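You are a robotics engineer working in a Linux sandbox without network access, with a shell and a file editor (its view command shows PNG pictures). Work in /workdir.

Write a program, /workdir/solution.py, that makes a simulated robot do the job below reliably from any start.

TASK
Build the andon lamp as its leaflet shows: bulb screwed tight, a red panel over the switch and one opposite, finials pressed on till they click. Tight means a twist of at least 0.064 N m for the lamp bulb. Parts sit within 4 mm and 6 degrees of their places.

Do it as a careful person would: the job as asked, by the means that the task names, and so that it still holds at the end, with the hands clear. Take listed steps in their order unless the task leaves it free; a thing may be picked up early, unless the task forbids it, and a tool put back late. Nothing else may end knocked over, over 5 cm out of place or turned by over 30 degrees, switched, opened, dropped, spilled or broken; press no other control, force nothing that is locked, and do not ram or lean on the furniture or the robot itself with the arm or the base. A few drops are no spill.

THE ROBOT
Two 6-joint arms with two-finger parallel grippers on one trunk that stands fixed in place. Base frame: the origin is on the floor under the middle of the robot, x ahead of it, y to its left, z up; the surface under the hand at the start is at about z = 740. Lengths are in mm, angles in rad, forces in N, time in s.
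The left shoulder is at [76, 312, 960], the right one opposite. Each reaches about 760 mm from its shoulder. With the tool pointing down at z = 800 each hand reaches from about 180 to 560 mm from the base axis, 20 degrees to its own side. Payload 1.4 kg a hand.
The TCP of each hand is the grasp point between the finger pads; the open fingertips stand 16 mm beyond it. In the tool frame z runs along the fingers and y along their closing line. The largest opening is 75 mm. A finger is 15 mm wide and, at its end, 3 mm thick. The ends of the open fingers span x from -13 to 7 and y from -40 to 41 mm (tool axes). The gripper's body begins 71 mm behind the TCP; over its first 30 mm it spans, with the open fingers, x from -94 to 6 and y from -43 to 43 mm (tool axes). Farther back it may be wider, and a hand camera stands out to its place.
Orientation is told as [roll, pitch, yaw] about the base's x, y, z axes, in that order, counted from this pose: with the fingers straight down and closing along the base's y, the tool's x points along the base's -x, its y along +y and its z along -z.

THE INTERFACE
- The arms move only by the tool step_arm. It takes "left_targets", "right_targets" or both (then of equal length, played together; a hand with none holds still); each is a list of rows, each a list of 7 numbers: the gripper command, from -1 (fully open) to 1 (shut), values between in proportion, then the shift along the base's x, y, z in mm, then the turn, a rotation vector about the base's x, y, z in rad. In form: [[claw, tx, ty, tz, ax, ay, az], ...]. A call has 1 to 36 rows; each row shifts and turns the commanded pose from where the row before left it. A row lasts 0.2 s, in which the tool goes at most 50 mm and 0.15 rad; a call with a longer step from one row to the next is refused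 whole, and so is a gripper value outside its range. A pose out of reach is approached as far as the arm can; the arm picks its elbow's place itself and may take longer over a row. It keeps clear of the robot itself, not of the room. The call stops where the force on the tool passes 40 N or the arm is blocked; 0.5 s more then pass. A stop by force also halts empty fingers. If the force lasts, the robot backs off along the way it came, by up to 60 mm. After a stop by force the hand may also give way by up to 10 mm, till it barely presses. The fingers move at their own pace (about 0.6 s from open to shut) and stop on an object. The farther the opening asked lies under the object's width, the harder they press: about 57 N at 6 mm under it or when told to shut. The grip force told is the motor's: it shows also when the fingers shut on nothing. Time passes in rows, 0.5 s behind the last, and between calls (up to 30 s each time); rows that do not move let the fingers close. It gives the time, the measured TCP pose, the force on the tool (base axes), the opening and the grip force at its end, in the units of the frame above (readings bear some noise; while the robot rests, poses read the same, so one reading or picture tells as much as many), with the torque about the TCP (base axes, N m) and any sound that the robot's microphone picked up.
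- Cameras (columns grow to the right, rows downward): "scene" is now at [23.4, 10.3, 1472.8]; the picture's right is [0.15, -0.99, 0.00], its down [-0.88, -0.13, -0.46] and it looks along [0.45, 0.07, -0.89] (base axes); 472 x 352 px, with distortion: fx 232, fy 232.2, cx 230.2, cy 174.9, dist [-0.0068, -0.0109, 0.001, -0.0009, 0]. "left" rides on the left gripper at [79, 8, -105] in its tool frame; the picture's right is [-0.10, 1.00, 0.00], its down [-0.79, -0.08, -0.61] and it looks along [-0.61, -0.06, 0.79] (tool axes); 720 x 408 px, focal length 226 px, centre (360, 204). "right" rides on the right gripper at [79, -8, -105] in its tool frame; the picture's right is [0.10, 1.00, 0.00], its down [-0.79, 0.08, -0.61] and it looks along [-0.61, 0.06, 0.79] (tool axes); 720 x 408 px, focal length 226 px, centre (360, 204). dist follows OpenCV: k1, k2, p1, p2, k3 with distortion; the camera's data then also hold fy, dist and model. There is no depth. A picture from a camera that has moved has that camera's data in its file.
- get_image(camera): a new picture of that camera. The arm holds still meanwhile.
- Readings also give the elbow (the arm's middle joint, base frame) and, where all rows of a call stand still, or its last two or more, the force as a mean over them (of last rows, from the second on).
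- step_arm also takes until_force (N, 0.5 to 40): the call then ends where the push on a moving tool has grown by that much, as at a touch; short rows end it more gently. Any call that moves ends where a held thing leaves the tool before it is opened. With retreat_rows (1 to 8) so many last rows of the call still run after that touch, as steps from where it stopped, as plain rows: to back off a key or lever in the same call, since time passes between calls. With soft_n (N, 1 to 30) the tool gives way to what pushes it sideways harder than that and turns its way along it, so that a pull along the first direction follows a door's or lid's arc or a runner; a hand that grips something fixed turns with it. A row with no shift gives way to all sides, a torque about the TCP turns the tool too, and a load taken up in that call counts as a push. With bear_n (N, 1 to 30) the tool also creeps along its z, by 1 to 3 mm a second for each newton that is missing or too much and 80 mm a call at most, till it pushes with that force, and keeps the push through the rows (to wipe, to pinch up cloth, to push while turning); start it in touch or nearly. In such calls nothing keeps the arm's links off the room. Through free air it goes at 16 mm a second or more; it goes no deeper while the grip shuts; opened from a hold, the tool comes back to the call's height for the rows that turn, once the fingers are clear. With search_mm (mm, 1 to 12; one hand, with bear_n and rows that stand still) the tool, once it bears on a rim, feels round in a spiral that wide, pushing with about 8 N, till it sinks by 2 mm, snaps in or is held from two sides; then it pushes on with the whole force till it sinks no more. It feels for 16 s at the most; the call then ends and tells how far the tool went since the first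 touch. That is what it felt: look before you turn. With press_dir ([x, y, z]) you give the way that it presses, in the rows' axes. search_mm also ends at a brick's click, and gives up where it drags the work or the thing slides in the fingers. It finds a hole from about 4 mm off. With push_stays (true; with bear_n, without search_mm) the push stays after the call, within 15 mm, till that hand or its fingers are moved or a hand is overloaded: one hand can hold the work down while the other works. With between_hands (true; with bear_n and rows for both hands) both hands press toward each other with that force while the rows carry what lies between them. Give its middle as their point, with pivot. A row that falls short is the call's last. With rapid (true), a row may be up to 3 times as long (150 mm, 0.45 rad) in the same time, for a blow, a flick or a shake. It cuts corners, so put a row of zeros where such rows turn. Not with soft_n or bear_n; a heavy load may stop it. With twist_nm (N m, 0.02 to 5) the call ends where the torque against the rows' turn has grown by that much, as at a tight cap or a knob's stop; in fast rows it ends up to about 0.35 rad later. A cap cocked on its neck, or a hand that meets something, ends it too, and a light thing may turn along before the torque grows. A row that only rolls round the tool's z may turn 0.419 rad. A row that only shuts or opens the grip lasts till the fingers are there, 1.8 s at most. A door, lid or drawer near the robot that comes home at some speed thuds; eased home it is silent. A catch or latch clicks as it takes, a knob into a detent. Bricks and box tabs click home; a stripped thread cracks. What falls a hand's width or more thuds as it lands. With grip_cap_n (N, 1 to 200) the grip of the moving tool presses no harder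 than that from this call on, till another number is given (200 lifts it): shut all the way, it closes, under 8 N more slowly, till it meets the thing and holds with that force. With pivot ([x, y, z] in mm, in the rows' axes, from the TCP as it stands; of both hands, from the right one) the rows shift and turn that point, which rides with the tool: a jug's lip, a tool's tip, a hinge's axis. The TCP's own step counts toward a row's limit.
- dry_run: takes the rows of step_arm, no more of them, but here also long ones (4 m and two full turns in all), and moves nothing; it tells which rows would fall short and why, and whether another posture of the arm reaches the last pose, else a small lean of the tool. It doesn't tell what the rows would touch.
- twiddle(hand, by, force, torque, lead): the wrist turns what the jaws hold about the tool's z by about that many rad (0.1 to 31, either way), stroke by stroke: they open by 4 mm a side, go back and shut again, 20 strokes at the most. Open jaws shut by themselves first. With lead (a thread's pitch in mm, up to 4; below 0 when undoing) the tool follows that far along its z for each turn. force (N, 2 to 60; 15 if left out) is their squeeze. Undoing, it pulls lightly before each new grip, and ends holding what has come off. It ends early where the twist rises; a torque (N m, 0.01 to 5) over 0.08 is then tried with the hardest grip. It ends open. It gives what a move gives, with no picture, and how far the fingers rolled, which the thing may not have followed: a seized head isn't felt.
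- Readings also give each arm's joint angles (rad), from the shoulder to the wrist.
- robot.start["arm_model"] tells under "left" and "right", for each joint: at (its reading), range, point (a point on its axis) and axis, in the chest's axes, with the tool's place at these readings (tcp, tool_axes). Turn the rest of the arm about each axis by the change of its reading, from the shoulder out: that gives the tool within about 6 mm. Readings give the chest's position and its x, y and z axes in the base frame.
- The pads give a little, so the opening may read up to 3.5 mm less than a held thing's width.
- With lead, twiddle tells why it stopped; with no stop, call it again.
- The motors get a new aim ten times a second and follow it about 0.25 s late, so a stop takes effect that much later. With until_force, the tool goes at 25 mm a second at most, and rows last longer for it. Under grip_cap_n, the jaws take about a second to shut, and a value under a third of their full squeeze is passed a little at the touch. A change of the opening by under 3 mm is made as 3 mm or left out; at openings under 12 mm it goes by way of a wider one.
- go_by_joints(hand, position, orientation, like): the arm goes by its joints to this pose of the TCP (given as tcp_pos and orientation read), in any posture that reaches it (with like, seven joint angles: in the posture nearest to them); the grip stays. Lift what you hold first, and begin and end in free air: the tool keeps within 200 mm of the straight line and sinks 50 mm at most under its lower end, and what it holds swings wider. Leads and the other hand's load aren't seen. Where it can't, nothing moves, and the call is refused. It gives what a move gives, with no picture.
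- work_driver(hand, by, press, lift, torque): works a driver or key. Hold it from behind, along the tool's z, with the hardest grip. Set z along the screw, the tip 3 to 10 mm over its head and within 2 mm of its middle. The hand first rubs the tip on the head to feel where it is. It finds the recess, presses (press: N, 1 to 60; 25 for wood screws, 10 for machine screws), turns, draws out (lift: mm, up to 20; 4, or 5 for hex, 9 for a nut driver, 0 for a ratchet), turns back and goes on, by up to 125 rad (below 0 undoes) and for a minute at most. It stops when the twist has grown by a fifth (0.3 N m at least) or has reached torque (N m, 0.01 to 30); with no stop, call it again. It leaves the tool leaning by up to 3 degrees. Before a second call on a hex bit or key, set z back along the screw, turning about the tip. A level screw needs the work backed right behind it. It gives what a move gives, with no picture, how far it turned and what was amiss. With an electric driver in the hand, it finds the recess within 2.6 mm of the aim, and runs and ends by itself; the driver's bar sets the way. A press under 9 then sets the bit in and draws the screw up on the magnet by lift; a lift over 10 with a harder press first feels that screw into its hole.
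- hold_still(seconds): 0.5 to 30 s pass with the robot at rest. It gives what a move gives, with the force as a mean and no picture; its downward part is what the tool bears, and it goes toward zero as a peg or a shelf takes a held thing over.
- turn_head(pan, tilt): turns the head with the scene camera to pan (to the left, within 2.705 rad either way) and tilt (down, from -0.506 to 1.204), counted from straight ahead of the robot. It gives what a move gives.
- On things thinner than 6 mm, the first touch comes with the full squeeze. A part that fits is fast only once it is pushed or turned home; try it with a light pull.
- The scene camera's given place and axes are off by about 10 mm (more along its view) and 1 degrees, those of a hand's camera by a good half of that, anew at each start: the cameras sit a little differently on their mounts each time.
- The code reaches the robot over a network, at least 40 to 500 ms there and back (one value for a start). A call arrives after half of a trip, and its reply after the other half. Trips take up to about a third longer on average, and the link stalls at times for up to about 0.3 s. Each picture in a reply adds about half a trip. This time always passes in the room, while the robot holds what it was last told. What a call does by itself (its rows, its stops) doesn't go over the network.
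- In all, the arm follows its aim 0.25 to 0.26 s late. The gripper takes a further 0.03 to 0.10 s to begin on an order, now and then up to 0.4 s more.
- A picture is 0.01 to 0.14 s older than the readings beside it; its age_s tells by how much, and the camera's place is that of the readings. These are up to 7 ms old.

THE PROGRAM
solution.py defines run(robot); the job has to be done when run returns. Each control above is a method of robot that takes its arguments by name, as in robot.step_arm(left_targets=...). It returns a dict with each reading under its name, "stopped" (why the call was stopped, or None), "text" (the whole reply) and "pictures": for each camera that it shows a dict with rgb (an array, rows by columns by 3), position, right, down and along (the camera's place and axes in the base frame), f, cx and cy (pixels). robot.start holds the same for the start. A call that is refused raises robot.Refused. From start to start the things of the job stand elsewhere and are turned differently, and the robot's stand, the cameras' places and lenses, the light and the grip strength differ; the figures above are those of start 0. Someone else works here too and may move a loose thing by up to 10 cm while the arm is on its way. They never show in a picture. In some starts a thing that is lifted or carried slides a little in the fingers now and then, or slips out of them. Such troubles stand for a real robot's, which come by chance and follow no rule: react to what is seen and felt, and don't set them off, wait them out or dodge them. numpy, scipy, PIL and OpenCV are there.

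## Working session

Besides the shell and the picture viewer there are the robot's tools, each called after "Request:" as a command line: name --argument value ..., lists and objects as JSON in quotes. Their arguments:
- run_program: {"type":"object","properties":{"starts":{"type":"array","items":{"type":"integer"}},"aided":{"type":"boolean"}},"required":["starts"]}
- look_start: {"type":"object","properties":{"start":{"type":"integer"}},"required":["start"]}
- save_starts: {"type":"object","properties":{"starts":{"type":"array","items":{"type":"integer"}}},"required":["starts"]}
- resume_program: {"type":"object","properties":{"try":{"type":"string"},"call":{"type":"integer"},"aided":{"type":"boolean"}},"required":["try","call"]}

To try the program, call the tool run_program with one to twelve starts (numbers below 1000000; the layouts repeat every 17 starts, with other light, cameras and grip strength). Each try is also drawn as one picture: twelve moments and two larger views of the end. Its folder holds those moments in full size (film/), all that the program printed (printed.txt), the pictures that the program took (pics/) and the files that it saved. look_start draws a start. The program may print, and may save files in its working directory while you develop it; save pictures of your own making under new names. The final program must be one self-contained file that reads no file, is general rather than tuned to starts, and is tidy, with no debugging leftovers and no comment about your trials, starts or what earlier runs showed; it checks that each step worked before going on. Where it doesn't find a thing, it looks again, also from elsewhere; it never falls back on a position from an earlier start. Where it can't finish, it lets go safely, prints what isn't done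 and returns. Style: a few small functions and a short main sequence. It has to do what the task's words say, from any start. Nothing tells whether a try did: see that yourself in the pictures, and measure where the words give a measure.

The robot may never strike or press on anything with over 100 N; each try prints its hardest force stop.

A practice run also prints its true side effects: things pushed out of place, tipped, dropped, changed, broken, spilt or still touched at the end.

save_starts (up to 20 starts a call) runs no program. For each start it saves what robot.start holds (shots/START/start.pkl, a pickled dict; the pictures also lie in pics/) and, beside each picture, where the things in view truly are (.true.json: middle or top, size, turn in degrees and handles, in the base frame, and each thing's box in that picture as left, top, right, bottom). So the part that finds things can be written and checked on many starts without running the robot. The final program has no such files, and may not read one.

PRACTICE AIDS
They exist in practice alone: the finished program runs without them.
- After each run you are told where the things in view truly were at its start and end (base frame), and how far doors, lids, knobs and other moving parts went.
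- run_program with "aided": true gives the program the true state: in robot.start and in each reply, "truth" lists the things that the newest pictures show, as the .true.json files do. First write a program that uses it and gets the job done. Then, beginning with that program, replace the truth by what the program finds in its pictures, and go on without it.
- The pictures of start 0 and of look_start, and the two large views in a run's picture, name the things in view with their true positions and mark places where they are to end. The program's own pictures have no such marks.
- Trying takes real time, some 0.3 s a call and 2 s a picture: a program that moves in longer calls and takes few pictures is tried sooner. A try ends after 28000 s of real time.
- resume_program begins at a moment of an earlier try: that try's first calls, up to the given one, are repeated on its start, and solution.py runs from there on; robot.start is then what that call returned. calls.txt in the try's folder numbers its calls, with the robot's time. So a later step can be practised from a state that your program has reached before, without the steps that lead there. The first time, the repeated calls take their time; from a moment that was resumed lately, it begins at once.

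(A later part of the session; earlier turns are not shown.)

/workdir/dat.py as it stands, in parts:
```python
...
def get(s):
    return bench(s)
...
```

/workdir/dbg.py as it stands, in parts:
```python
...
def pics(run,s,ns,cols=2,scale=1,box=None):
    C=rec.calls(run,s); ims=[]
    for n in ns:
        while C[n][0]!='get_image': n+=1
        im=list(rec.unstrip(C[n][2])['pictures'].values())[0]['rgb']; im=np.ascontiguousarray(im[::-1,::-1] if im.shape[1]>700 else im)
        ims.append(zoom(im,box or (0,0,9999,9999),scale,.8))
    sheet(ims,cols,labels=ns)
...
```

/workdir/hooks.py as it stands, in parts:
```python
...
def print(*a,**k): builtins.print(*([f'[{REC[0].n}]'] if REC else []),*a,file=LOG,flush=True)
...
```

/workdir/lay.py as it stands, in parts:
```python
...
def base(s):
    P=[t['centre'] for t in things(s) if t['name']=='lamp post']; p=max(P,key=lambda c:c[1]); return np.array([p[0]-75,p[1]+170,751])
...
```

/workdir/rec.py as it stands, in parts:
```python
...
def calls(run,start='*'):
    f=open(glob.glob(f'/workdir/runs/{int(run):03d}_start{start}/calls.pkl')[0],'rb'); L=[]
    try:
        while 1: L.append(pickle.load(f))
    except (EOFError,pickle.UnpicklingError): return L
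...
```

```bash
cd /workdir && cat runs/013_start11/log.txt | cut -c1-230 | head -120
```

```text
[23]   found battery [-169. -202.    9.] 0 True 0.5
[23]   found holder [ -35. -210.   15.] 0 True 0.4
[23]   found bulb [  19. -387.   16.] 0 True 0.4
[23]   found plain rail [ 21. 513.  -6.] 0 True 0.61
[23]   found plain rail [-51. 275.   6.] 0 True 0.47
[23]   found lipped rail [-80. 330.  11.] 0 True 0.59
[23]   found lipped rail [-50. 410.  11.] 0 True 0.53
[23]   found finial [-177.  -12.    9.] 0 True 0.52
[23]   found finial [-190.  128.    9.] 0 True 0.42
[23]   found finial [ -61. -332.    9.] 0 True 0.51
[23]   found finial [-228.    2.   -3.] 1 True 0.42
[23] == battery [0. 0.] call 23 t=68 cpu=51
[23]   left 5.6 [-169.  -201.5    8.6] to [ 0.   0.  30.2] [7. 8.]
[26]   seen 0.72 0.7 0.26 0 True [-0.   0.7 -0.1 -1.  -0.8 -1.8]
[28]   at grasp [  0.7  -2.7   4.  -12.4  -4.3  -1.4] [ 2.  -4.3 -0.4]
[30]   shut 29.2 30.0 28.3 [-1.1  2.1 -3.1  7.8  4.6  2. ] [-0.6  1.4  1.2]
[33]   grasp 0.58 0.68 207 [-0.4  0.1 -0.5  3.2 -7.8 -1.7] [ -4.1   0.2   3.9  14.4 -54.7  -1.2]
[33]   over 0.7 [  1.8   4.7   7.1  59.4 -27.4   1.1] [0. 0.] []
[35]   grasp 0.69 0.67 219 [-0.1  0.   0.1  1.1 -1.3 -0.9] [-0.3  0.1  0.3  3.9 -3.9 -0.8]
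[35]   over 0.72 [-1.4  1.7 -0.4  6.5  2.8  1.4] [0. 0.] []
[38]   near [ 0.  -1.7 12.2 -1.1  0.8 -1.8] 8.0 [-1.4  0.1 -0.7]
[39]   in [ 0.3 -0.8  2.3 -3.1 -3.1  1.3] [-0.5 -0.3 -0.5]
[40]   down [ 1.1 -1.1  1.9] [ 1.  -0.1  2.2] 
[44]   check 0.54 0.5 132 [ 0.4 -1.3  2.7 -5.3  7.5 -9.7]
[44] == holder [0. 0.] call 44 t=151 cpu=58
[44]   right 1.4 [ -35.1 -210.5   15.4] to [ 0.   0.  45.2] [15. 15.]
[47]   seen 0.59 0.84 0.51 0 False [ 0.5 -0.3 -0.6 -7.1  8.4  3.5]
[49]   at grasp [-0.4 -1.1  0.7 -0.1  3.   0.3] [-2.   0.3 -1.2]
[50]   shut 25.6 26.5 28.2 [-0.4 -1.1  0.7 -0.1  3.   0.3] [0.  1.  0.4]
[53]   grasp 0.6 0.65 609 [ 0.1 -0.  -0.1  1.9 -1.6  0.4] [ -0.7   0.    1.1  10.3 -57.3  -1.2]
[53]   over 0.65 [-0.6  1.4  0.5 13.6  4.4  2.3] [0. 0.] []
[56]   near [ 2.   2.4 15.1  9.9 -4.8 -5. ] 5.6 [-2.9 -3.5  1.6]
[57]   in [  2.    2.2  14.1  13.6 -10.8   2.6] [-3.7 -3.4  6.7]
[58]   search [  2.8   1.2  13.7  56.3 -42.6  -8.2] [ 1.5  0.6 10.2] None the right tool went since the first touch: [0.0, -0.4, -0.3]
[59]   setback: the holder does not go in
[59]   right 0.7 [ 1.9 -0.  14.2] to [ 0.   0.  45.2] [180.  15.]
[61]   grasp 0.57 0.66 655 [-0.1  0.  -0.  -1.1  0.3  1.7] [ -0.9   0.2   1.5  -3.6 -52.5   1.5]
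[61]   over 0.53 [ -2.2  -1.5   3.5 -33.2  37.4  -8.4] [0. 0.] []
[63]   grasp 0.64 0.65 652 [-0.   0.   0.1 -0.5 -1.6 -0.3] [ 0.2 -0.1 -0.5  2.5 -6.2 -2.2]
[63]   over 0.58 [-1.2 -0.7  2.6 -2.1 10.4 -3.8] [0. 0.] []
[66]   near [ 1.   0.8 14.5  3.8 -4.1 -2. ] 5.6 [0.9 0.7 8.4]
[67]   in [ 0.9  1.1 13.   5.2 -4.1 -1.8] [ 2.2  0.3 13. ]
[68]   search [ 1.7  0.8 13.   9.8  0.4 14.7] [-0.8 -0.9  8.2] None the right tool went since the first touch: [0.6, 0.0, 0.0]
[69]   setback: the holder does not go in
[69]   right 1.7 [ 1.   0.2 15.8] to [ 0.   0.  45.2] [180.  12.]
[71]   grasp 0.64 0.65 658 [-0.3  0.1 -0.1  2.  -4.4  2.8] [ -0.3   0.1   0.1   2.4 -25.5   0.2]
[71]   over 0.52 [ 1.4  1.3  2.5  1.9 -6.1 19.4] [0. 0.] []
[74]   near [-0.4 -0.5 14.5 -1.1  4.7 -0.4] 5.6 [0.5 0.  9. ]
[75]   in [-0.9  0.2 13.1  6.   2.3  0.3] [-0.8  0.2 13.2]
[76]   search [ 0.6 -0.5 13.7  2.7  1.4 -5.3] [-5.2 -4.6  7.5] None the right tool went since the first touch: [0.5, 0.2, 0.2]
[77]   setback: the holder does not go in
[77]   right 1.8 [ 0.7  0.3 15.7] to [ 0.   0.  45.2] [180.  12.]
[79]   grasp 0.63 0.65 655 [-0.2  0.   0.1  2.5 -6.5  2.3] [ -0.1  -0.    0.    3.8 -23.6  -0.9]
[79]   over 0.58 [-0.4  0.9  3.3  3.2 -1.8 -3.9] [0. 0.] []
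[82]   near [-0.2 -1.  13.3  1.8 -0.   1.4] 5.6 [0.4 0.3 8.6]
[83]   in [-0.4  0.6 12.5 -1.9  6.  -2.4] [-3.6 -2.7 11.3]
[84]   search [  0.5  -1.   11.9  32.3 -15.1  -8.3] [-3.6 -2.8  8.3] None the right tool went since the first touch: [0.4, 0.3, -0.7]
[85]   setback: the holder does not go in
[85]   right 2.0 [ 0.5  0.3 15.8] to [ 0.   0.  45.2] [180.  11.]
[87]   grasp 0.64 0.72 662 [ -0.3   0.   -0.2   2.  -16.3   1.4] [ -0.2  -0.   -0.2  -6.1 -43.8  -5.9]
[87]   over 0.65 [  1.5   6.5   3.1 -15.9  11.8 -12.5] [0. 0.] []
[87]   setback: out of the right arm's reach
[87]   right 1.8 [ 0.4  0.3 15.6] to [-170.  -205.6   15.5] [180.   9.]
[89]   grasp 0.32 0.53 659 [ 0.7  0.1  0.3  0.7 -0.7  4.4] [   2.4   -0.7   -4.4   -3.7 -112.5  -10.7]
[94]   seen 0.7 0.78 0.44 0 True [ -5.7 -11.5  -0.1  -0.3   0.2  -2.1]
[94] == bulb [0. 0.] call 94 t=344 cpu=77
[94]   right 2.8 [  19.5 -386.8   16.2] to [ 0.   0.  78.7] [40. 50.]
[96]   seen 0.78 0.57 0.45 0 True [ 2.7 -0.9 -0.   0.3  0.1 50.6]
[98]   at grasp [-0.  -0.9 -0.8 -2.5 -0.2  3.1] [ 0.2 -0.3 -0.3]
[99]   shut 31.0 32.0 9.7 [-0.  -0.9 -0.8 -2.5 -0.2  3.1] [-2.1  1.  -0.7]
[103]   grasp 0.18 0.32 367 [-0.6 -0.  -0.2  1.7 -1.4 -2.1] [ -0.6   0.1  -3.   -0.5 288.   -1.9]
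[103]   over 0.63 [ 0.3  0.8  1.9 13.1 -6.2 -0.9] [0. 0.] []
[106]   near [ 0.   0.1 18.8  0.2  0.6  1.3] 14.0 [ 2.3  2.1 -0.2]
[107]   in [-1.4 -2.2  5.9 -5.1  2.  -1.7] [-0.4  0.  -0.9]
[108]   down [-1.6 -3.  -1.8] [-0.3 -0.8 -0.7] 
[112]   check 0.58 0.13 326 [-0.1 -0.4 -1.6 11.9 -2.7 -0.1]
[119]   twiddle [ 0.8 -1.  -0.9 -1.  -0.5 -1. ] 0.0 the jaws are shut, and hold nothing fingers rolled: 0.0 | strokes: 0 | stopped: the jaws are shut, and hold nothing
[120]   twiddle [ 0.8 -1.  -0.9 -1.  -0.5 -1. ] 0.0 the jaws are shut, and hold nothing fingers rolled: 0.0 | strokes: 0 | stopped: the jaws are shut, and hold nothing
[122]   bulb 0.06513658872980704 [ 0.3  0.7 77.8]
[122] == post [55. 55.] call 122 t=448 cpu=104
[122]   right 3.6 [  75. -170.   88.] to [ 55.   55.  102.9] [53. 53.]
[125]   standing 0.91 [  74.8 -170.2   87.9    0.     0.     0. ]
[127]   at grasp [-2.2 -0.8 -2.7 -0.7  5.8 -5.8] [0.4 0.  0.7]
[129]   shut 18.4 18.5 28.2 [-0.4  0.  -0.2 -3.5 -0.4  4.2] [-0.8  0.  -0.3]
[132]   grasp 0.69 0.71 596 [ 0.  -0.1 -0.6 -0.7  4.5 -2.5] [-0.4 -0.1 -1.6 -2.3 27.9 -5.2]
[132]   over 0.6 [ -1.7   2.    4.1  11.  -20.7   5.7] [0. 0.] []
[134]   grasp 0.71 0.72 614 [ 0.  -0.  -0.5 -0.6  3.1 -0.6] [-1.4 -0.  -2.7 -1.6  1.9 -1.7]
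[134]   over 0.63 [-0.9  0.9 -0.4 -0.2 -0.8 -1.9] [0. 0.] []
[137]   near [-0.6  0.3 22.7 -3.7  3.5 -5.2] 20.4 [-1.4 -1.1 -2. ]
[138]   in [  1.3   1.6  20.4  10.2 -11.9   4.6] [ 0.  -0.6  0.4]
[139]   setback: the right arm was stopped: it fell short
[139]   right 1.8 [-4.2 -0.1  0.2] to [ 55.   55.  102.9] [180.  53.]
[141]   grasp 0.57 0.69 624 [ 1.3 -0.1 -0.4  0.3 15.4 -0.9] [ -2.4  -0.   -2.2  -1.1 115.4  -2.3]
[141]   over 0.54 [-19.2  15.7  28.  177.2  59.4  47.7] [0. 0.] []
[143]   grasp 0.7 0.72 605 [ 1.2  0.   0.3  2.5  4.2 -4. ] [ 1.3  0.   0.7  1.6  6.9 -4.6]
[143]   over 0.29 [-1.3  7.1 14.1 38.3  7.1  3. ] [0. 0.] []
[145]   grasp 0.66 0.66 627 [ 0.2  0.   0.   1.2  0.6 -1.5] [ 0.   0.   0.3 -0.3  6.1 -2.1]
[145]   over 0.31 [  29.2   -5.6    4.4    4.9 -117.9  -37.9] [0. 0.] []
[147]   grasp 0.7 0.7 633 [-0.   0.   0.  -0.1 -0.   0.5] [-1.4  0.  -0.8 -0.8 -1.   0.5]
[147]   over 0.34 [ 0.8 -2.3 -1.9 -1.  -3.  -4.3] [0. 0.] []
[150]   near [ 1.   1.3 25.3  1.3 -1.5 -0.6] 20.4 [ 4.1  2.5 -0.3]
[151]   in [ 0.5 -0.9 15.9  5.6 -5.2 -0.4] [2.3 1.1 0. ]
[152]   down [ 2.4  1.4 -0.4] [ 2.4  1.5 -0.3] 
[156]   check 0.53 0.83 655 [ 5.2  0.5 -0.8 -1.1  6.6 11.7]
[156] == post [ 55. -55.] call 156 t=552 cpu=114
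[156]   right 2.4 [  75. -230.   88.] to [ 55.  -55.  102.9] [30. 30.]
[158]   standing 0.78 [  74.8 -230.3   87.9   -0.    -0.     0. ]
[160]   at grasp [ 0.  -1.  -0.6 -0.4 -0.  -2.2] [ 3.4  1.6 -0.4]
[161]   shut 18.4 18.5 28.6 [ 0.  -1.  -0.6 -0.4 -0.  -2.2] [0.2 0.3 0.4]
[164]   grasp 0.72 0.73 678 [ 0.7  0.1  0.  -9.2  2.6  5.2] [ 0.1  0.  -2.7 -9.6 13.6  5.2]
[164]   over 0.44 [  1.6   0.5  -1.6 -10.8  -3.6   0.5] [0. 0.] []
[167]   near [ 0.4  0.3 24.8  0.4  0.9  0.5] 20.4 [-0.6 -1.1 -0.9]
[168]   in [  1.8   2.   20.6  10.5 -16.2  -1.5] [-3.1 -2.4 -0.5]
[169]   setback: the right arm was stopped: it fell short
[169]   right 0.9 [10.   0.1 21.2] to [ 55.  -55.  102.9] [180.  30.]
[171]   grasp 0.52 0.72 630 [-0.1 -0.2 -0.6  4.6  0.9 -6.4] [  2.7  -0.2  -2.    2.5 122.  -16.5]
[171]   over 0.18 [   8.8   -5.1   14.     2.5 -144.5  -30.7] [0. 0.] []
[173]   grasp 0.73 0.71 635 [ 0.   0.  -0.  -0.3  0.2 -0.2] [-0.4  0.  -0.6 -0.8  4.5 -1.1]
[173]   over 0.42 [ 12.3  -2.   13.   -6.1 -64.4  -3. ] [0. 0.] []
[175]   grasp 0.71 0.71 641 [-0.4 -0.  -0.4 -0.5 -0.1  0.6] [ -0.5   0.   -1.1  -5.3 -40.3  -2.8]
```

```bash
cd /workdir && cat lv.py dev.py dat.py | head -80; python -c "
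from dbg import *
pics(13,15,[36,45,52,54],2,1.6,(200,40,520,330))"
```

```text
import pickle,sys,numpy as np,cv2
def load(run):
    import glob
    return pickle.load(open(glob.glob(f'runs/{int(run):03d}_*/log.pkl')[0],'rb'))
def up(p): return np.ascontiguousarray(p['rgb'][::-1,::-1] if p['cam']!='scene' else p['rgb'])
def sheet(ims,cols=2,out='v/a.png',labels=None):
    w=max(i.shape[1] for i in ims);h=max(i.shape[0] for i in ims)
    W=np.zeros((h*((len(ims)+cols-1)//cols),w*cols,3),np.uint8)
    for k,i in enumerate(ims):
        y,x=(k//cols)*h,(k%cols)*w; W[y:y+i.shape[0],x:x+i.shape[1]]=i
        if labels: cv2.putText(W,str(labels[k]),(x+4,y+16),0,.55,(0,255,255),2)
    cv2.imwrite(out,W[...,::-1])
def zoom(im,box,s,gamma=1):
    x0,y0,x1,y1=box; c=im[max(y0,0):y1,max(x0,0):x1]
    c=(255*(c/255.)**gamma).astype(np.uint8)
    return cv2.resize(c,None,fx=s,fy=s,interpolation=cv2.INTER_CUBIC)
if __name__=='__main__':
    L=load(sys.argv[1]); ids=[int(a) for a in sys.argv[2].split(',')]
    sheet([up(L[i]) for i in ids],int(sys.argv[3]) if len(sys.argv)>3 else 2,labels=ids)
def grid(im,box,s,gamma=1,step=20):
    c=zoom(im,box,s,gamma).copy(); x0,y0,x1,y1=box
    for x in range(-(-x0//step)*step,x1,step):
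        for y in range(-(-y0//step)*step,y1,step): cv2.drawMarker(c,(int((x-x0+.5)*s),int((y-y0+.5)*s)),(0,255,255),cv2.MARKER_CROSS,5)
        cv2.putText(c,str(x),(int((x-x0)*s)-10,10),0,.38,(0,255,255),1)
    for y in range(-(-y0//step)*step,y1,step): cv2.putText(c,str(y),(0,int((y-y0)*s)+5),0,.38,(0,255,255),1)
    return c
import glob,json,pickle,time,sys,os
for _f in sorted(glob.glob('/workdir/src/[a-y]_*.py')): exec(compile(open(_f).read(),_f,'exec'))
from lv import load,sheet,zoom
np.set_printoptions(precision=2,suppress=True,linewidth=200)
def overlay(view,bodies,others=(),s=2,box_=None,gamma=.8,flip=True,spacing=4):
    im=cv2.resize((255*(view.rgb/255.)**gamma).astype(np.uint8),None,fx=s,fy=s,interpolation=cv2.INTER_CUBIC)
    o=Outline(view,list(bodies),list(others),spacing)
    if len(o):
        uv=o.pixels([T for _,T in bodies]); off,tr=o.measure(uv,2.)
        for p,f,t,w in zip(uv,off,tr,o.weight):
            c=(0,255,255) if (abs(f)<.8 and t>.3) else (255,0,255)
            q=(p+.5)*s-.5
            cv2.circle(im,(int(q[0]*16),int(q[1]*16)),int((16 if w>.5 else 8)*max(1,s/3)),c,-1,cv2.LINE_AA,4)
    if flip and view.size[0]>700: im=np.ascontiguousarray(im[::-1,::-1])
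    if box_ is not None: im=im[int(box_[1]*s):int(box_[3]*s),int(box_[0]*s):int(box_[2]*s)]
    return im
def truth_pose(t): return pose(t['centre'],[0,0,np.radians(t['yaw'])])
from dev import *
import rec,lay,types
NAMES={'battery pack':'battery','bulb holder':'holder','lamp bulb':'bulb','brass finial':'finial','plain rail':'plain rail','lipped rail':'lipped rail','lamp post':'post','red lamp panel':'red panel','cream lamp panel':'cream panel'}
RUNS={int(d.split('start')[1]):int(d[5:8]) for d in glob.glob('runs/00[7-8]_*')}
def bench(s):
    """replays the survey data of a start: bench, head view, hand views, truth (world)"""
    C=rec.calls(RUNS[s],s); L=pickle.load(open(glob.glob(f'runs/{RUNS[s]:03d}_start{s}/log.pkl')[0],'rb'))
    b=Bench(types.SimpleNamespace(start=rec.unstrip(C[0][2]))); V=[]; truth=[]
    hv=View(rec.unstrip([c for c in C if c[1].get('camera')=='scene'][-1][2])['pictures']['scene']); b.find_board(hv); b.find_leaflet(hv); hv.others=[]; hv.tag='head'
    for l in L['log']:
        a=b.arms[l['arm']=='right']; a.mount=l['mount']; a.q=l['q']; a.width=l['width']; b.other(a).q=PARKED
        v=View(rec.unstrip(C[l['n']][2])['pictures'][a.name]); T=a.tool; b.look(a,view=v); v.innov=gap(T,a.tool); v.tag=l['tag']; v.arm=a.name; V.append(v)
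    for c in C:
        for t in c[2].get('truth') or []:
            p=np.array(t['centre'])-lay.base(s); k=NAMES.get(t['name'],t['name'])
            if not any(u[0]==k and norm(u[1]-p)<8 for u in truth): truth.append((k,p,t['yaw'],t['tilt']))
    return b,hv,V,truth
def get(s):
    return bench(s)
if __name__=='__main__':
    ims={'bulb':[],'finial':[]}; I=[]
    for s in RUNS:
        b,hv,V,truth=bench(s); I+=[v.innov for v in V if v.tag=='near']
        print(s,[(t[1].tolist(),t[3]) for t in truth if t[0]=='finial'],set(t[0] for t in truth)-set(NAMES.values()))
        for v in V:
            for k,p,yaw,tilt in truth:
                c=apply(inv(v.pose),p); uv=v.project(c)
                if k in ims and c[2]>20 and v.holds(uv,25) and v.cast(v.others,uv[None])[1][0]<0:
                    r=(48 if k=='bulb' else 20)*v.f/c[2]; M=np.array([[-r/110,0,uv[0]+r],[0,-r/110,uv[1]+r]])
                    ims[k].append((c[2],cv2.warpAffine(v.rgb,M,(220,220),flags=cv2.INTER_CUBIC|cv2.WARP_INVERSE_MAP)))
    print(np.std(I,0)*[1,1,1,1e3,1e3,1e3])
    sheet([i for k in ims for _,i in sorted(ims[k],key=lambda a:a[0])[:(6 if k=='bulb' else 12)]],6)
```

View /workdir/v/a.png

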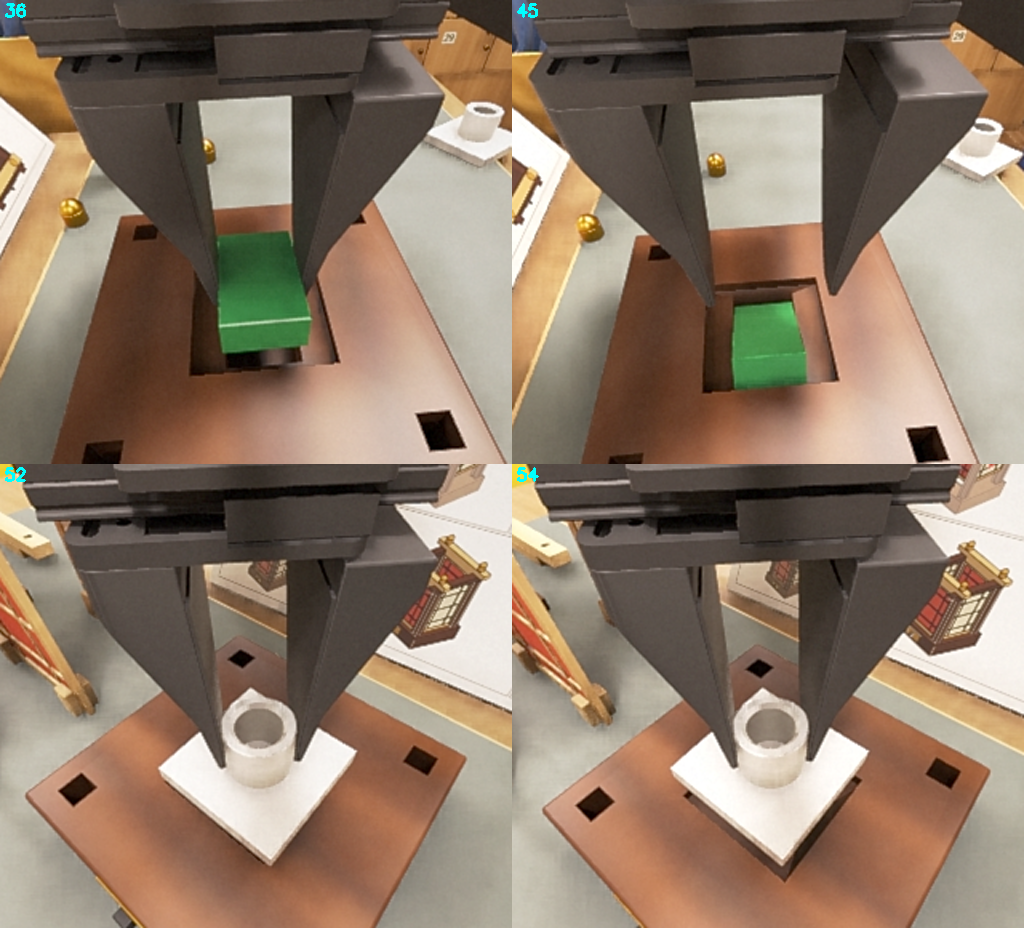

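```bash
cd /workdir && cat t19.py; sed -n 120,200p runs/013_start11/log.txt | cut -c1-200
```

```text
from dat import *
np.set_printoptions(precision=0)
C=rec.calls(sys.argv[1],sys.argv[2]); name=sys.argv[3]; side=1 if name=='left' else -1
a=Arm(types.SimpleNamespace(start=C[0][2]),name); cmd=links(side,a.q)[2]; pc=pq=a.q
for i,(nm,k,r) in enumerate(C):
    if name+'_targets' not in k: continue
    for row in k[name+'_targets']: cmd=nudged(cmd,np.array(row[1:]))
    a.read(r); c=joint_angles(side,cmd)
    if int(sys.argv[4])<=i<=int(sys.argv[5]): print(i,len(k[name+'_targets']),'dc',(c-pc)*1e3,'dq',(a.q-pq)*1e3,'lag',(c-a.q)*1e3,'load',gravity_loads(side,a.q)[1:4]*100,*list(k)[1:2])
    pc,pq=c,a.q
[175]   grasp 0.71 0.71 641 [-0.4 -0.  -0.4 -0.5 -0.1  0.6] [ -0.5   0.   -1.1  -5.3 -40.3  -2.8]
[175]   over 0.46 [ 18.9  14.2  20.7  61.1 -80.7  -3. ] [0. 0.] []
[177]   grasp 0.73 0.73 650 [-0.2  0.  -0.1 -0.1 -1.4 -0.1] [ -0.1   0.1  -0.7  -7.2 -49.1  -6.4]
[177]   over 0.48 [-1.9 -1.1  1.3  1.1  4.9  2.8] [0. 0.] []
[180]   near [-1.4  0.8 24.1  0.8  2.2  3. ] 20.4 [-1.  -1.  -0.7]
[181]   in [  1.    2.2  19.7   9.1 -14.2  -0.6] [ 1.  -0.2  1.2]
[182]   setback: the right arm was stopped: it fell short
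[182]   right 1.1 [12.1 -0.1 18.6] to [ 55.  -55.  102.9] [180.  37.]
[184]   grasp 0.59 0.76 686 [ 0.3  0.  -0.2 -1.2  1.4 -1.3] [  1.8   0.   -3.3  -3.7 123.7  -9.3]
[184]   over 0.18 [   3.7  -10.    13.8  -24.6 -136.4  -26.9] [0. 0.] []
[186]   grasp 0.75 0.74 715 [ 0.   0.  -0.1 -1.1  2.6  0.4] [ -0.    0.1  -0.3  -5.3 -29.8  -2. ]
[186]   over 0.48 [ 14.7   1.5  12.4  -2.3 -68.9  -2.4] [0. 0.] []
[188]   grasp 0.73 0.73 698 [-0.1  0.  -0.  -0.5  0.5 -0.1] [  0.    0.   -0.3  -4.9 -41.9  -2.3]
[188]   over 0.46 [ 20.3  15.   24.8  69.1 -93.1  -4.3] [0. 0.] []
[190]   grasp 0.72 0.73 709 [ 0.   0.   0.1 -0.7  0.9 -0.3] [ -0.3   0.1   0.2  -4.8 -22.3  -3.3]
[190]   over 0.49 [-0.7  1.4  3.9  9.5 -7.3 -2. ] [0. 0.] []
[193]   near [ 0.3 -0.7 25.2 -1.5 -0.1 -2.1] 20.4 [-1.3 -1.1 -1.3]
[194]   in [  2.7   2.2  19.4  11.  -17.2  -1.9] [-0.8  0.1  1.3]
[195]   setback: the right arm was stopped: it fell short
[195]   right 1.3 [13.9 -0.  15.3] to [ 55.  -55.  102.9] [180.  44.]
[197]   grasp 0.58 0.77 725 [-0.5  0.  -1.3 -3.4  1.7  2.3] [  1.6  -0.   -3.7  -4.3 158.   -4.2]
[197]   over 0.39 [   6.2  -10.9   14.   -26.9 -184.   -37.2] [0. 0.] []
[199]   grasp 0.74 0.75 678 [-0.3  0.1 -0.  -1.7 -0.5  3.7] [-0.8  0.1  0.1 -0.5  5.2  4.4]
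[199]   over 0.48 [ 16.1  -8.6  13.1 -36.3 -65.  -11.4] [0. 0.] []
[201]   grasp 0.72 0.74 701 [-0.  -0.   0.1 -0.7  0.6  0.4] [-0.6 -0.   0.3  1.1 12.4  1.1]
[201]   over 0.47 [ 18.7  31.1  26.8 134.2 -94.9  15.3] [0. 0.] []
[203]   grasp 0.75 0.76 699 [-0.2  0.   0.   0.1 -0.3 -0. ] [-0.9  0.1  0.5 -2.3 -9.2 -1.4]
[203]   over 0.42 [-2.8  0.5  0.9  0.5  1.2  5.8] [0. 0.] []
[205]   near [ 0.2  0.4 25.8 -0.1 -0.2  1.9] 20.4 [ 1.   0.3 -0.5]
[206]   in [  2.    2.2  18.8  11.8 -19.3  -5.4] [ 1.2  0.8 -0.2]
[207]   setback: the right arm was stopped: it fell short
[207]   right 1.6 [15.   0.1 11.7] to [ 55.  -55.  102.9] [180.  53.]
[209]   grasp 0.45 0.79 701 [ 0.   0.1 -0.3 -3.6  0.4  5.8] [ -1.    0.   -5.3  -0.5 288.6  -4.1]
[209]   over 0.15 [  14.1   -6.7   16.7   27.5 -338.4  -44.5] [0. 0.] []
[211]   grasp 0.49 0.78 692 [ 0.6  0.1  0.1 -0.4  6.3  6.9] [ -0.    0.   -2.9   1.2 115.5   2.9]
[211]   over 0.46 [  23.5   -0.3   13.3    3.  -194.3   -6.5] [0. 0.] []
[213]   grasp 0.75 0.74 666 [ 0.1 -0.  -0.   0.4  0.4 -0.7] [ 0.9 -0.1 -0.2  2.9 -8.4  0.6]
[213]   over 0.31 [ 13.7  22.7  30.7 108.3 -90.4  27.3] [0. 0.] []
[215]   grasp 0.76 0.76 669 [ 0.  -0.   0.   0.8 -2.2  0.3] [-0.5 -0.1  0.2  7.4  1.5  1.8]
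[215]   over 0.27 [ 0.  -0.9  3.3  3.5 -2.8 -3.1] [0. 0.] []
[218]   near [ 0.4  0.3 25.3  2.4  1.1 -2.5] 20.4 [-0.4  0.  -0.1]
[219]   in [  2.4   0.8  19.6   9.9 -13.6  -6. ] [0.  0.7 0.4]
[220]   setback: the right arm was stopped: stopped in row 3 (right hand): it sank and bears again, or is held from two sides; the commanded pose is now the measured one
[220]   setback: no grasp reaches the post
```

```bash
cd /workdir && python t19.py 13 15 left 24 60; python t19.py 13 11 right 122 172; python -c "
from dbg import *
C=rec.calls(13,11)
for i in (139,169,182): print(i,C[i][1].keys(),C[i][2]['stopped'],[l for l in C[i][2]['text'].split('\n') if not l.startswith(('left','truth','chest','head'))])
"
```

```text
24 36 dc [1835.  402. -264. -312. -204. 1181.] dq [1825.  386. -270. -306. -205. 1171.] lag [ 3.  6. -1. -0.  6.  7.] load [124. 107.  13.]
25 3 dc [ -5. -13.   9.  -9.  -8.  -7.] dq [-3. -3. -0. -5. -5. -2.] lag [ 1. -4.  9. -5.  3.  1.] load [124. 107.  13.]
27 13 dc [   4.   60.   41. -119.    2.    1.] dq [   5.   57.   53. -128.    6.   -2.] lag [-0. -1. -3.  4. -1.  4.] load [125. 106.  15.]
28 9 dc [ -1.   3. -12.   9.  -4.   3.] dq [-5.  9. -8. 11. -6.  7.] lag [ 4. -8. -7.  3.  1.  1.] load [125. 105.  14.]
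29 1 dc [0. 0. 0. 0. 0. 0.] dq [ 3. -4. -4.  1.  1.  1.] lag [ 1. -4. -3.  1.  1. -0.] load [125. 106.  15.] grip_cap_n
30 5 dc [  2. -41. -84. 119.   0.  -0.] dq [ -0. -14. -87. 113.   1.  -2.] lag [  3. -31.  -1.   7.  -0.   1.] load [125. 107.  13.]
31 20 dc [-466. -338.  610. -184. -104. -932.] dq [-462. -358.  610. -173. -102. -932.] lag [ -1. -10.  -1.  -4.  -2.   1.] load [105.  97.   7.]
33 9 dc [-3.  1.  1. -9. 12.  3.] dq [ -5.  -3.   3. -11.   9.  -0.] lag [ 1. -7. -3. -3.  1.  5.] load [105.  98.   8.]
35 9 dc [ 11.   4. -13.  22.  37.  19.] dq [ 10.   5. -12.  19.  37.  24.] lag [ 1. -7. -4.  1.  0. -0.] load [105.  98.   7.]
37 9 dc [  2.  11.   9. -16.   2.  -4.] dq [  1.  10.   7. -15.   2.  -4.] lag [ 3. -6. -2. -0.  1.  0.] load [105.  97.   6.]
38 9 dc [ 2.  1.  1. -1.  1.  1.] dq [ 4.  3.  0. -1.  1. -2.] lag [ 1. -9. -1. -1.  1.  3.] load [105.  96.   6.]
39 9 dc [-2. -2.  1. -0.  0.  2.] dq [-3. -6.  1.  0. -1. -2.] lag [ 2. -4. -1. -2.  2.  6.] load [105.  97.   7.]
40 12 dc [  1.  23.  18. -38.   1.   4.] dq [  3.  24.  11. -35.   4.   9.] lag [ 0. -5.  6. -5. -2.  2.] load [105.  95.   7.]
41 11 dc [  2.  13.   4. -19.   3.   5.] dq [ 0. -0.  2. -5.  4.  3.] lag [  2.   8.   7. -19.  -2.   3.] load [105.  96.   7.]
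42 1 dc [ -0. -13.  -8.  18.   4.   3.] dq [-1. -1.  0.  2. -2. -1.] lag [ 3. -4. -1. -3.  4.  7.] load [105.  95.   7.]
43 1 dc [0. 0. 0. 0. 0. 0.] dq [ 3.  1. -1.  1.  5.  2.] lag [ 0. -5.  0. -4. -1.  6.] load [105.  95.   7.]
44 5 dc [ -6. -70. -64. 136.   2.  -7.] dq [ -3. -53. -55. 120.  -0.  -1.] lag [ -3. -22.  -9.  13.   2.  -0.] load [105.  99.   6.]
46 18 dc [ 662.  136. -148.   62.   63.  385.] dq [ 656.  120. -156.   77.   62.  381.] lag [ 3. -5. -1. -2.  3.  4.] load [109.  97.   1.]
48 13 dc [   3.   57.   78. -138.   -5.    0.] dq [   3.   54.   77. -137.   -4.   -1.] lag [ 3. -3.  0. -4.  2.  5.] load [109.  93.   1.]
49 1 dc [0. 0. 0. 0. 0. 0.] dq [-2. -1.  3. -2.  0.  0.] lag [ 4. -2. -2. -2.  2.  5.] load [109.  93.   1.] grip_cap_n
50 5 dc [ -3. -58. -52. 111.   0.  -1.] dq [ -0. -37. -47.  99.   1.  -0.] lag [  1. -23.  -7.  10.   1.   4.] load [109.  96.  -0.]
51 33 dc [-798.  -76.  114.  -23.   15. 1818.] dq [-796.  -94.  107.  -20.    6. 1821.] lag [-1. -5. -1.  6.  9.  2.] load [105.  96.   2.]
53 9 dc [-13.   6. -14.  15.  -4. -11.] dq [-11.   2. -11.  14.   7.  -7.] lag [-3. -1. -4.  7. -2. -2.] load [105.  96.   1.]
55 9 dc [ -5.  18.   2. -14. -21.  -7.] dq [ -5.  10.  -3.  -4. -25. -11.] lag [-3.  7.  1. -3.  2.  2.] load [105.  96.   1.]
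56 9 dc [  1.   8.   5. -10.   4.   3.] dq [-1.  2. -2. -1.  0.  5.] lag [ -1.  13.   7. -12.   6.  -0.] load [105.  96.   1.]
57 9 dc [ 2.  6.  6. -9.  4. -1.] dq [ 3. -4.  8. -8.  6. -3.] lag [ -1.  23.   5. -13.   5.   2.] load [105.  96.   1.]
58 12 dc [ -1.  29.  15. -37.  -1.   2.] dq [-2.  5. -3.  1. -9.  2.] lag [ -0.  47.  24. -50.  13.   1.] load [105.  96.   1.]
59 3 dc [0. 0. 0. 0. 0. 0.] dq [ -9. -17.  32. -33. -22.   6.] lag [  9.  64.  -8. -18.  35.  -5.] load [105.  96.   3.] bear_n
60 3 dc [ -0. -20. -19.  39.   0.  -0.] dq [-0. -1. -2.  5.  1. -4.] lag [  9.  45. -25.  16.  34.  -1.] load [105.  96.   3.]
124 24 dc [ 1230.   529.   396. -1481.   442.   550.] dq [ 1254.   312.   626. -1511.   407.   585.] lag [ 69. 124. -42. -70.  51.  44.] load [ 91. 118.  69.]
126 9 dc [  2.   6.  10. -11.  -3.  -4.] dq [  2.   2.  14. -15.  -7.  -8.] lag [ 68. 127. -46. -66.  55.  49.] load [ 90. 117.  69.]
127 15 dc [ -79.  255. -191.  -87.  -54.  -54.] dq [ -73.  266. -166. -110.  -46.  -42.] lag [ 62. 116. -71. -43.  48.  36.] load [103. 111.  70.]
128 9 dc [-2. -2. -5. -1. -4. -7.] dq [ -1.  -2.  -3.  -3.  -5. -12.] lag [ 61. 117. -73. -41.  49.  41.] load [103. 112.  71.]
129 1 dc [0. 0. 0. 0. 0. 0.] dq [ 1. -0.  1. -2.  2.  2.] lag [ 60. 117. -74. -39.  46.  39.] load [103. 112.  71.] grip_cap_n
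130 5 dc [  0. -95. -30. 123.   2.   2.] dq [ -2. -68. -44. 127.  -1.  -1.] lag [ 62.  90. -60. -43.  50.  42.] load [103. 118.  70.]
131 26 dc [   95.   562. -1118.   739. -1130. -1019.] dq [  118.   536. -1057.   743. -1096. -1020.] lag [  40.  116. -121.  -48.   16.   43.] load [134. 126.  49.]
133 9 dc [  5. -29.  48. -40.   2.  -3.] dq [  3. -23.  37. -36.  -4.  -4.] lag [  42.  111. -110.  -52.   22.   43.] load [134. 127.  51.]
135 9 dc [  3.   2.  25. -31.   3.   4.] dq [  6.  -5.  36. -45.   7.   7.] lag [  39.  119. -121.  -38.   18.   40.] load [134. 127.  52.]
136 9 dc [ -3.   7. -10.  13.  -4.  -2.] dq [ -5.  12. -16.  21. -10.  -9.] lag [  42.  114. -116.  -46.   24.   48.] load [134. 126.  50.]
137 9 dc [ 3. -5.  7. -8.  6.  6.] dq [  5.  -4.  13. -16.  11.  14.] lag [  40.  112. -122.  -39.   19.   41.] load [134. 126.  51.]
138 12 dc [ -2.  10.  19. -30.  -5.  -6.] dq [ -2.   2.  14. -30.  -9. -10.] lag [  40.  121. -117.  -39.   23.   44.] load [134. 127.  52.]
139 3 dc [0. 0. 0. 0. 0. 0.] dq [ -65.   22.  105. -178.  -92.  -58.] lag [ 104.   98. -222.  139.  115.  102.] load [134. 125.  54.] bear_n
140 16 dc [  61.   62. -314.  325.   84.   63.] dq [  51.    1. -102.  174.  181.   26.] lag [ 115.  159. -434.  290.   18.  139.] load [134. 126.  52.]
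142 13 dc [  -2. -141.  265. -255. -166.   96.] dq [  -9.  -67.  143. -153. -152.   71.] lag [ 122.   85. -312.  187.    4.  164.] load [132. 126.  55.]
144 12 dc [  4.  -7. -16. -23. -24.  35.] dq [ 20. -20.  10.  37. -83.  79.] lag [ 105.   98. -338.  128.   63.  120.] load [130. 124.  51.]
146 13 dc [-22.  13. -32. -35.  61. -58.] dq [-19.  10. -32. -47.  55. -41.] lag [ 102.  101. -337.  141.   69.  103.] load [133. 128.  57.]
148 11 dc [ -3.  -8.  51. -43.   3.  -1.] dq [ -5.   7.  14. -22.   2.  -3.] lag [ 104.   85. -300.  119.   70.  105.] load [133. 127.  57.]
149 9 dc [  2.  -6.  20. -14.   0.   2.] dq [  1.  -4.  26. -19.   0.  -3.] lag [ 105.   83. -307.  125.   70.  110.] load [132. 127.  57.]
150 9 dc [  1.   7. -22.  13.   0.   4.] dq [  2.   7. -21.   8.   1.   6.] lag [ 104.   83. -308.  130.   69.  107.] load [133. 127.  57.]
151 12 dc [ -1.  -2.  50. -45.  -1.  -1.] dq [ -3.   3.  37. -44.  -3.  -2.] lag [ 106.   78. -294.  128.   71.  107.] load [132. 126.  57.]
152 12 dc [ -2.   7.  65. -80.  -2.   0.] dq [  1.  31.  16. -60.  -1.  -2.] lag [ 103.   53. -244.  109.   71.  110.] load [133. 125.  58.]
153 1 dc [  1.   4. -19.   3.  -1.  -4.] dq [  1.  -3.  10. -14.   2.   3.] lag [ 103.   60. -273.  126.   68.  103.] load [133. 125.  59.]
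154 1 dc [0. 0. 0. 0. 0. 0.] dq [-0.  2. -4.  6. -1.  0.] lag [ 103.   58. -268.  119.   69.  103.] load [133. 125.  59.]
155 7 dc [-100. -220.  248.   39.  -72.  -94.] dq [-108. -159.  142.  110.  -71. -125.] lag [ 112.   -3. -162.   48.   67.  134.] load [124. 122.  51.]
157 26 dc [ -97. -446.  224.  543. 1066. 1047.] dq [-141. -496.  296.  388. 1059. 1044.] lag [ 156.   47. -234.  204.   75.  137.] load [ 97. 123.  44.]
159 9 dc [-7. -3. 13. -8. -9.  0.] dq [-6.  2.  3. -1. -8. -0.] lag [ 155.   43. -224.  197.   74.  138.] load [ 97. 122.  43.]
160 16 dc [ -49.  198.   43. -251.  -22.  -43.] dq [ -36.  248.  -19. -235.  -16.  -29.] lag [ 142.   -8. -162.  181.   68.  124.] load [108. 117.  44.]
161 1 dc [0. 0. 0. 0. 0. 0.] dq [ 3. -0. -1.  2.  3.  1.] lag [ 139.   -7. -161.  178.   65.  123.] load [108. 117.  44.] grip_cap_n
162 5 dc [   2.  -20. -122.  144.    3.    0.] dq [  1. -35. -68. 117.  -1.  -1.] lag [ 141.    7. -216.  205.   68.  124.] load [108. 119.  42.]
163 15 dc [  325.   590. -1094.   586.   139.   309.] dq [ 356.  269. -541.  326.  158.  333.] lag [ 110.  328. -768.  466.   48.  100.] load [122. 120.  37.]
165 11 dc [  2.  17.   0. -13.  10.  -3.] dq [  5.  12.  26. -30.   8.  -5.] lag [ 107.  332. -794.  483.   50.  102.] load [123. 120.  36.]
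166 9 dc [-2. -6.  0.  1.  3.  2.] dq [ -3.   8. -26.  13.   6.   2.] lag [ 108.  318. -768.  470.   47.  102.] load [123. 120.  37.]
167 9 dc [ 1. -2.  0.  1. -3.  0.] dq [ 1. -4.  6. -3. -5. -0.] lag [ 108.  320. -774.  474.   49.  103.] load [123. 120.  37.]
168 12 dc [  1.  20.   0. -20.   1.   1.] dq [  2. -14.  46. -51.   4.   3.] lag [ 107.  353. -820.  506.   46.  100.] load [123. 121.  39.]
169 3 dc [0. 0. 0. 0. 0. 0.] dq [  26. -131.  296. -300.   79.   27.] lag [   81.   484. -1117.   806.   -33.    74.] load [119. 125.  50.] bear_n
170 12 dc [-28. -16.   0. 162. -89. -39.] dq [ -21.  151. -330.  345. -106.  -32.] lag [  75.  318. -786.  623.  -16.   67.] load [123. 120.  36.]
172 12 dc [ 16. -30.   0. -74. 105.  18.] dq [  20.  -98.  190. -149.   60.   25.] lag [  72.  386. -976.  698.   30.   59.] load [120. 121.  41.]
139 dict_keys(['right_targets', 'bear_n', 'search_mm', 'press_dir']) None ['time: 513.5', 'right_tcp_pos: [522.9, 87.0, 849.3]', 'right_orientation: [-0.174, -1.021, 1.782]', 'right_ft_force: [0.2, -0.3, 7.8]', 'right_mean force: [-1.43, -0.91, 7.36]', 'right_torque: [-0.07, 0.16, -0.02]', 'right_grip_width: 18.4', 'right_gripper_force: 27.8', 'right_joint angles: [0.527, 1.002, 0.0, 1.101, 0.347, 0.73, -0.84]', 'right_elbow: [270.0, -177.8, 1102.0]', "right joints allow a turn about the tool's z of: [2.967, -1.222]", 'the right tool went since the first touch: [16.6, -20.6, -21.1]']
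169 dict_keys(['right_targets', 'bear_n', 'search_mm', 'press_dir']) None ['time: 606.0', 'right_tcp_pos: [497.8, -6.8, 892.2]', 'right_orientation: [0.012, -0.668, 0.007]', 'right_ft_force: [-2.5, -4.8, 7.9]', 'right_mean force: [0.34, -0.57, 8.39]', 'right_torque: [-0.11, -0.1, 0.0]', 'right_grip_width: 18.4', 'right_gripper_force: 28.9', 'right_joint angles: [0.667, 0.67, 0.0, 1.358, 0.548, 1.95, 0.545]', 'right_elbow: [205.0, -186.2, 1166.9]', "right joints allow a turn about the tool's z of: [1.396, -2.618]", 'the right tool went since the first touch: [0.6, -1.2, -1.3]']
182 dict_keys(['right_targets', 'bear_n', 'search_mm', 'press_dir']) None ['time: 648.9', 'right_tcp_pos: [491.4, 1.8, 890.3]', 'right_orientation: [0.014, -0.799, -0.016]', 'right_ft_force: [-2.9, -3.6, 9.1]', 'right_mean force: [0.3, -0.74, 7.71]', 'right_torque: [-0.13, 0.01, -0.01]', 'right_grip_width: 18.4', 'right_gripper_force: 29.5', 'right_joint angles: [0.721, 0.611, 0.0, 1.524, 0.346, 2.061, 0.56]', 'right_elbow: [189.1, -187.0, 1176.0]', "right joints allow a turn about the tool's z of: [1.396, -2.618]", 'the right tool went since the first touch: [-7.0, 7.0, -1.3]']
```

```bash
cd /workdir
python -c "
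from dbg import *
for s,ns in ((15,(26,32,36,45,47,52,54)),(11,(26,33,35,44,53,103,112,132,134,141))):
  C=rec.calls(13,s)
  for i in ns:
    print(s,i,[(t['name'][:9],(np.array(t['centre'])-lay.base(s)).tolist(),t['yaw'],t['tilt']) for t in C[i][2].get('truth',[]) if t['name'].split()[-1] in ('pack','holder','bulb') or t['name']=='lamp post' and t['centre'][2]!=839])
print(C[33][2]['truth'][0])
"
```

```text
15 26 [('battery p', [-103.0, -213.0, 8.0], -64.0, 0), ('bulb hold', [-198.0, -182.0, 15.0], -60.0, 0), ('lamp bulb', [-185.0, -303.0, 16.0], -61.0, 90)]
15 32 [('battery p', [-3.0, -1.0, 52.0], -91.0, 1), ('bulb hold', [-198.0, -182.0, 15.0], -60.0, 0), ('lamp bulb', [-181.0, -304.0, 16.0], -9.0, 90)]
15 36 [('battery p', [0.0, 4.0, 55.0], -89.0, 3), ('bulb hold', [-198.0, -182.0, 15.0], -60.0, 0), ('lamp bulb', [-181.0, -304.0, 16.0], -9.0, 90)]
15 45 [('battery p', [0.0, 4.0, 29.0], -90.0, 27), ('bulb hold', [-198.0, -182.0, 15.0], -60.0, 0), ('lamp bulb', [-181.0, -304.0, 16.0], -9.0, 90)]
15 47 [('battery p', [0.0, 4.0, 29.0], -90.0, 27), ('bulb hold', [-198.0, -182.0, 15.0], -60.0, 0), ('lamp bulb', [-181.0, -304.0, 16.0], -9.0, 90)]
15 52 [('battery p', [0.0, 4.0, 29.0], -90.0, 27), ('bulb hold', [-3.0, -5.0, 63.0], 90.0, 1), ('lamp bulb', [-181.0, -304.0, 16.0], -9.0, 90)]
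15 54 [('battery p', [0.0, 4.0, 29.0], -90.0, 27), ('bulb hold', [0.0, 2.0, 64.0], 90.0, 0), ('lamp bulb', [-181.0, -304.0, 16.0], -9.0, 90)]
11 26 [('battery p', [-169.0, -201.0, 8.0], 92.0, 0), ('bulb hold', [-35.0, -211.0, 15.0], -37.0, 0), ('lamp bulb', [19.0, -388.0, 16.0], 66.0, 90)]
11 33 [('battery p', [-2.0, -1.0, 48.0], 90.0, 2), ('bulb hold', [-35.0, -211.0, 15.0], -37.0, 0), ('lamp bulb', [19.0, -388.0, 16.0], 64.0, 90)]
11 35 [('battery p', [1.0, 2.0, 56.0], 90.0, 2), ('bulb hold', [-35.0, -211.0, 15.0], -37.0, 0), ('lamp bulb', [19.0, -388.0, 16.0], 64.0, 90)]
11 44 [('battery p', [0.0, 4.0, 29.0], 91.0, 28), ('bulb hold', [-35.0, -211.0, 15.0], -37.0, 0), ('lamp bulb', [22.0, -388.0, 16.0], -1.0, 90)]
11 53 [('battery p', [0.0, 2.0, 29.0], 90.0, 26), ('bulb hold', [0.0, -1.0, 63.0], -90.0, 1), ('lamp bulb', [22.0, -388.0, 16.0], -1.0, 90)]
11 103 [('battery p', [0.0, 1.0, 29.0], 90.0, 25), ('bulb hold', [-176.0, -217.0, 15.0], -167.0, 0), ('lamp bulb', [1.0, 0.0, 102.0], 168.0, 1)]
11 112 [('battery p', [0.0, 1.0, 29.0], 90.0, 25), ('bulb hold', [-176.0, -217.0, 15.0], -167.0, 0), ('lamp bulb', [-6.0, -3.0, 54.0], -180.0, 67)]
11 132 [('battery p', [0.0, 1.0, 29.0], 90.0, 25), ('bulb hold', [-176.0, -217.0, 15.0], -167.0, 0), ('lamp post', [56.0, 54.0, 132.0], -1.0, 1), ('lamp bulb', [-6.0, -3.0, 54.0], -180.0, 67)]
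11 134 [('battery p', [0.0, 1.0, 29.0], 90.0, 25), ('bulb hold', [-176.0, -217.0, 15.0], -167.0, 0), ('lamp post', [56.0, 56.0, 136.0], 0.0, 1), ('lamp bulb', [-6.0, -3.0, 54.0], -180.0, 67)]
11 141 [('battery p', [0.0, 1.0, 29.0], 90.0, 25), ('bulb hold', [-175.0, -217.0, 15.0], -167.0, 0), ('lamp post', [74.0, 42.0, 106.0], -3.0, 11), ('lamp bulb', [-6.0, -3.0, 54.0], -180.0, 67)]
{'name': 'battery pack', 'centre': [438.0, 49.0, 799.0], 'size': [46.0, 30.0, 17.0], 'yaw': 90.0, 'tilt': 2, 'foot_top_z': [790.0, 808.0]}
```

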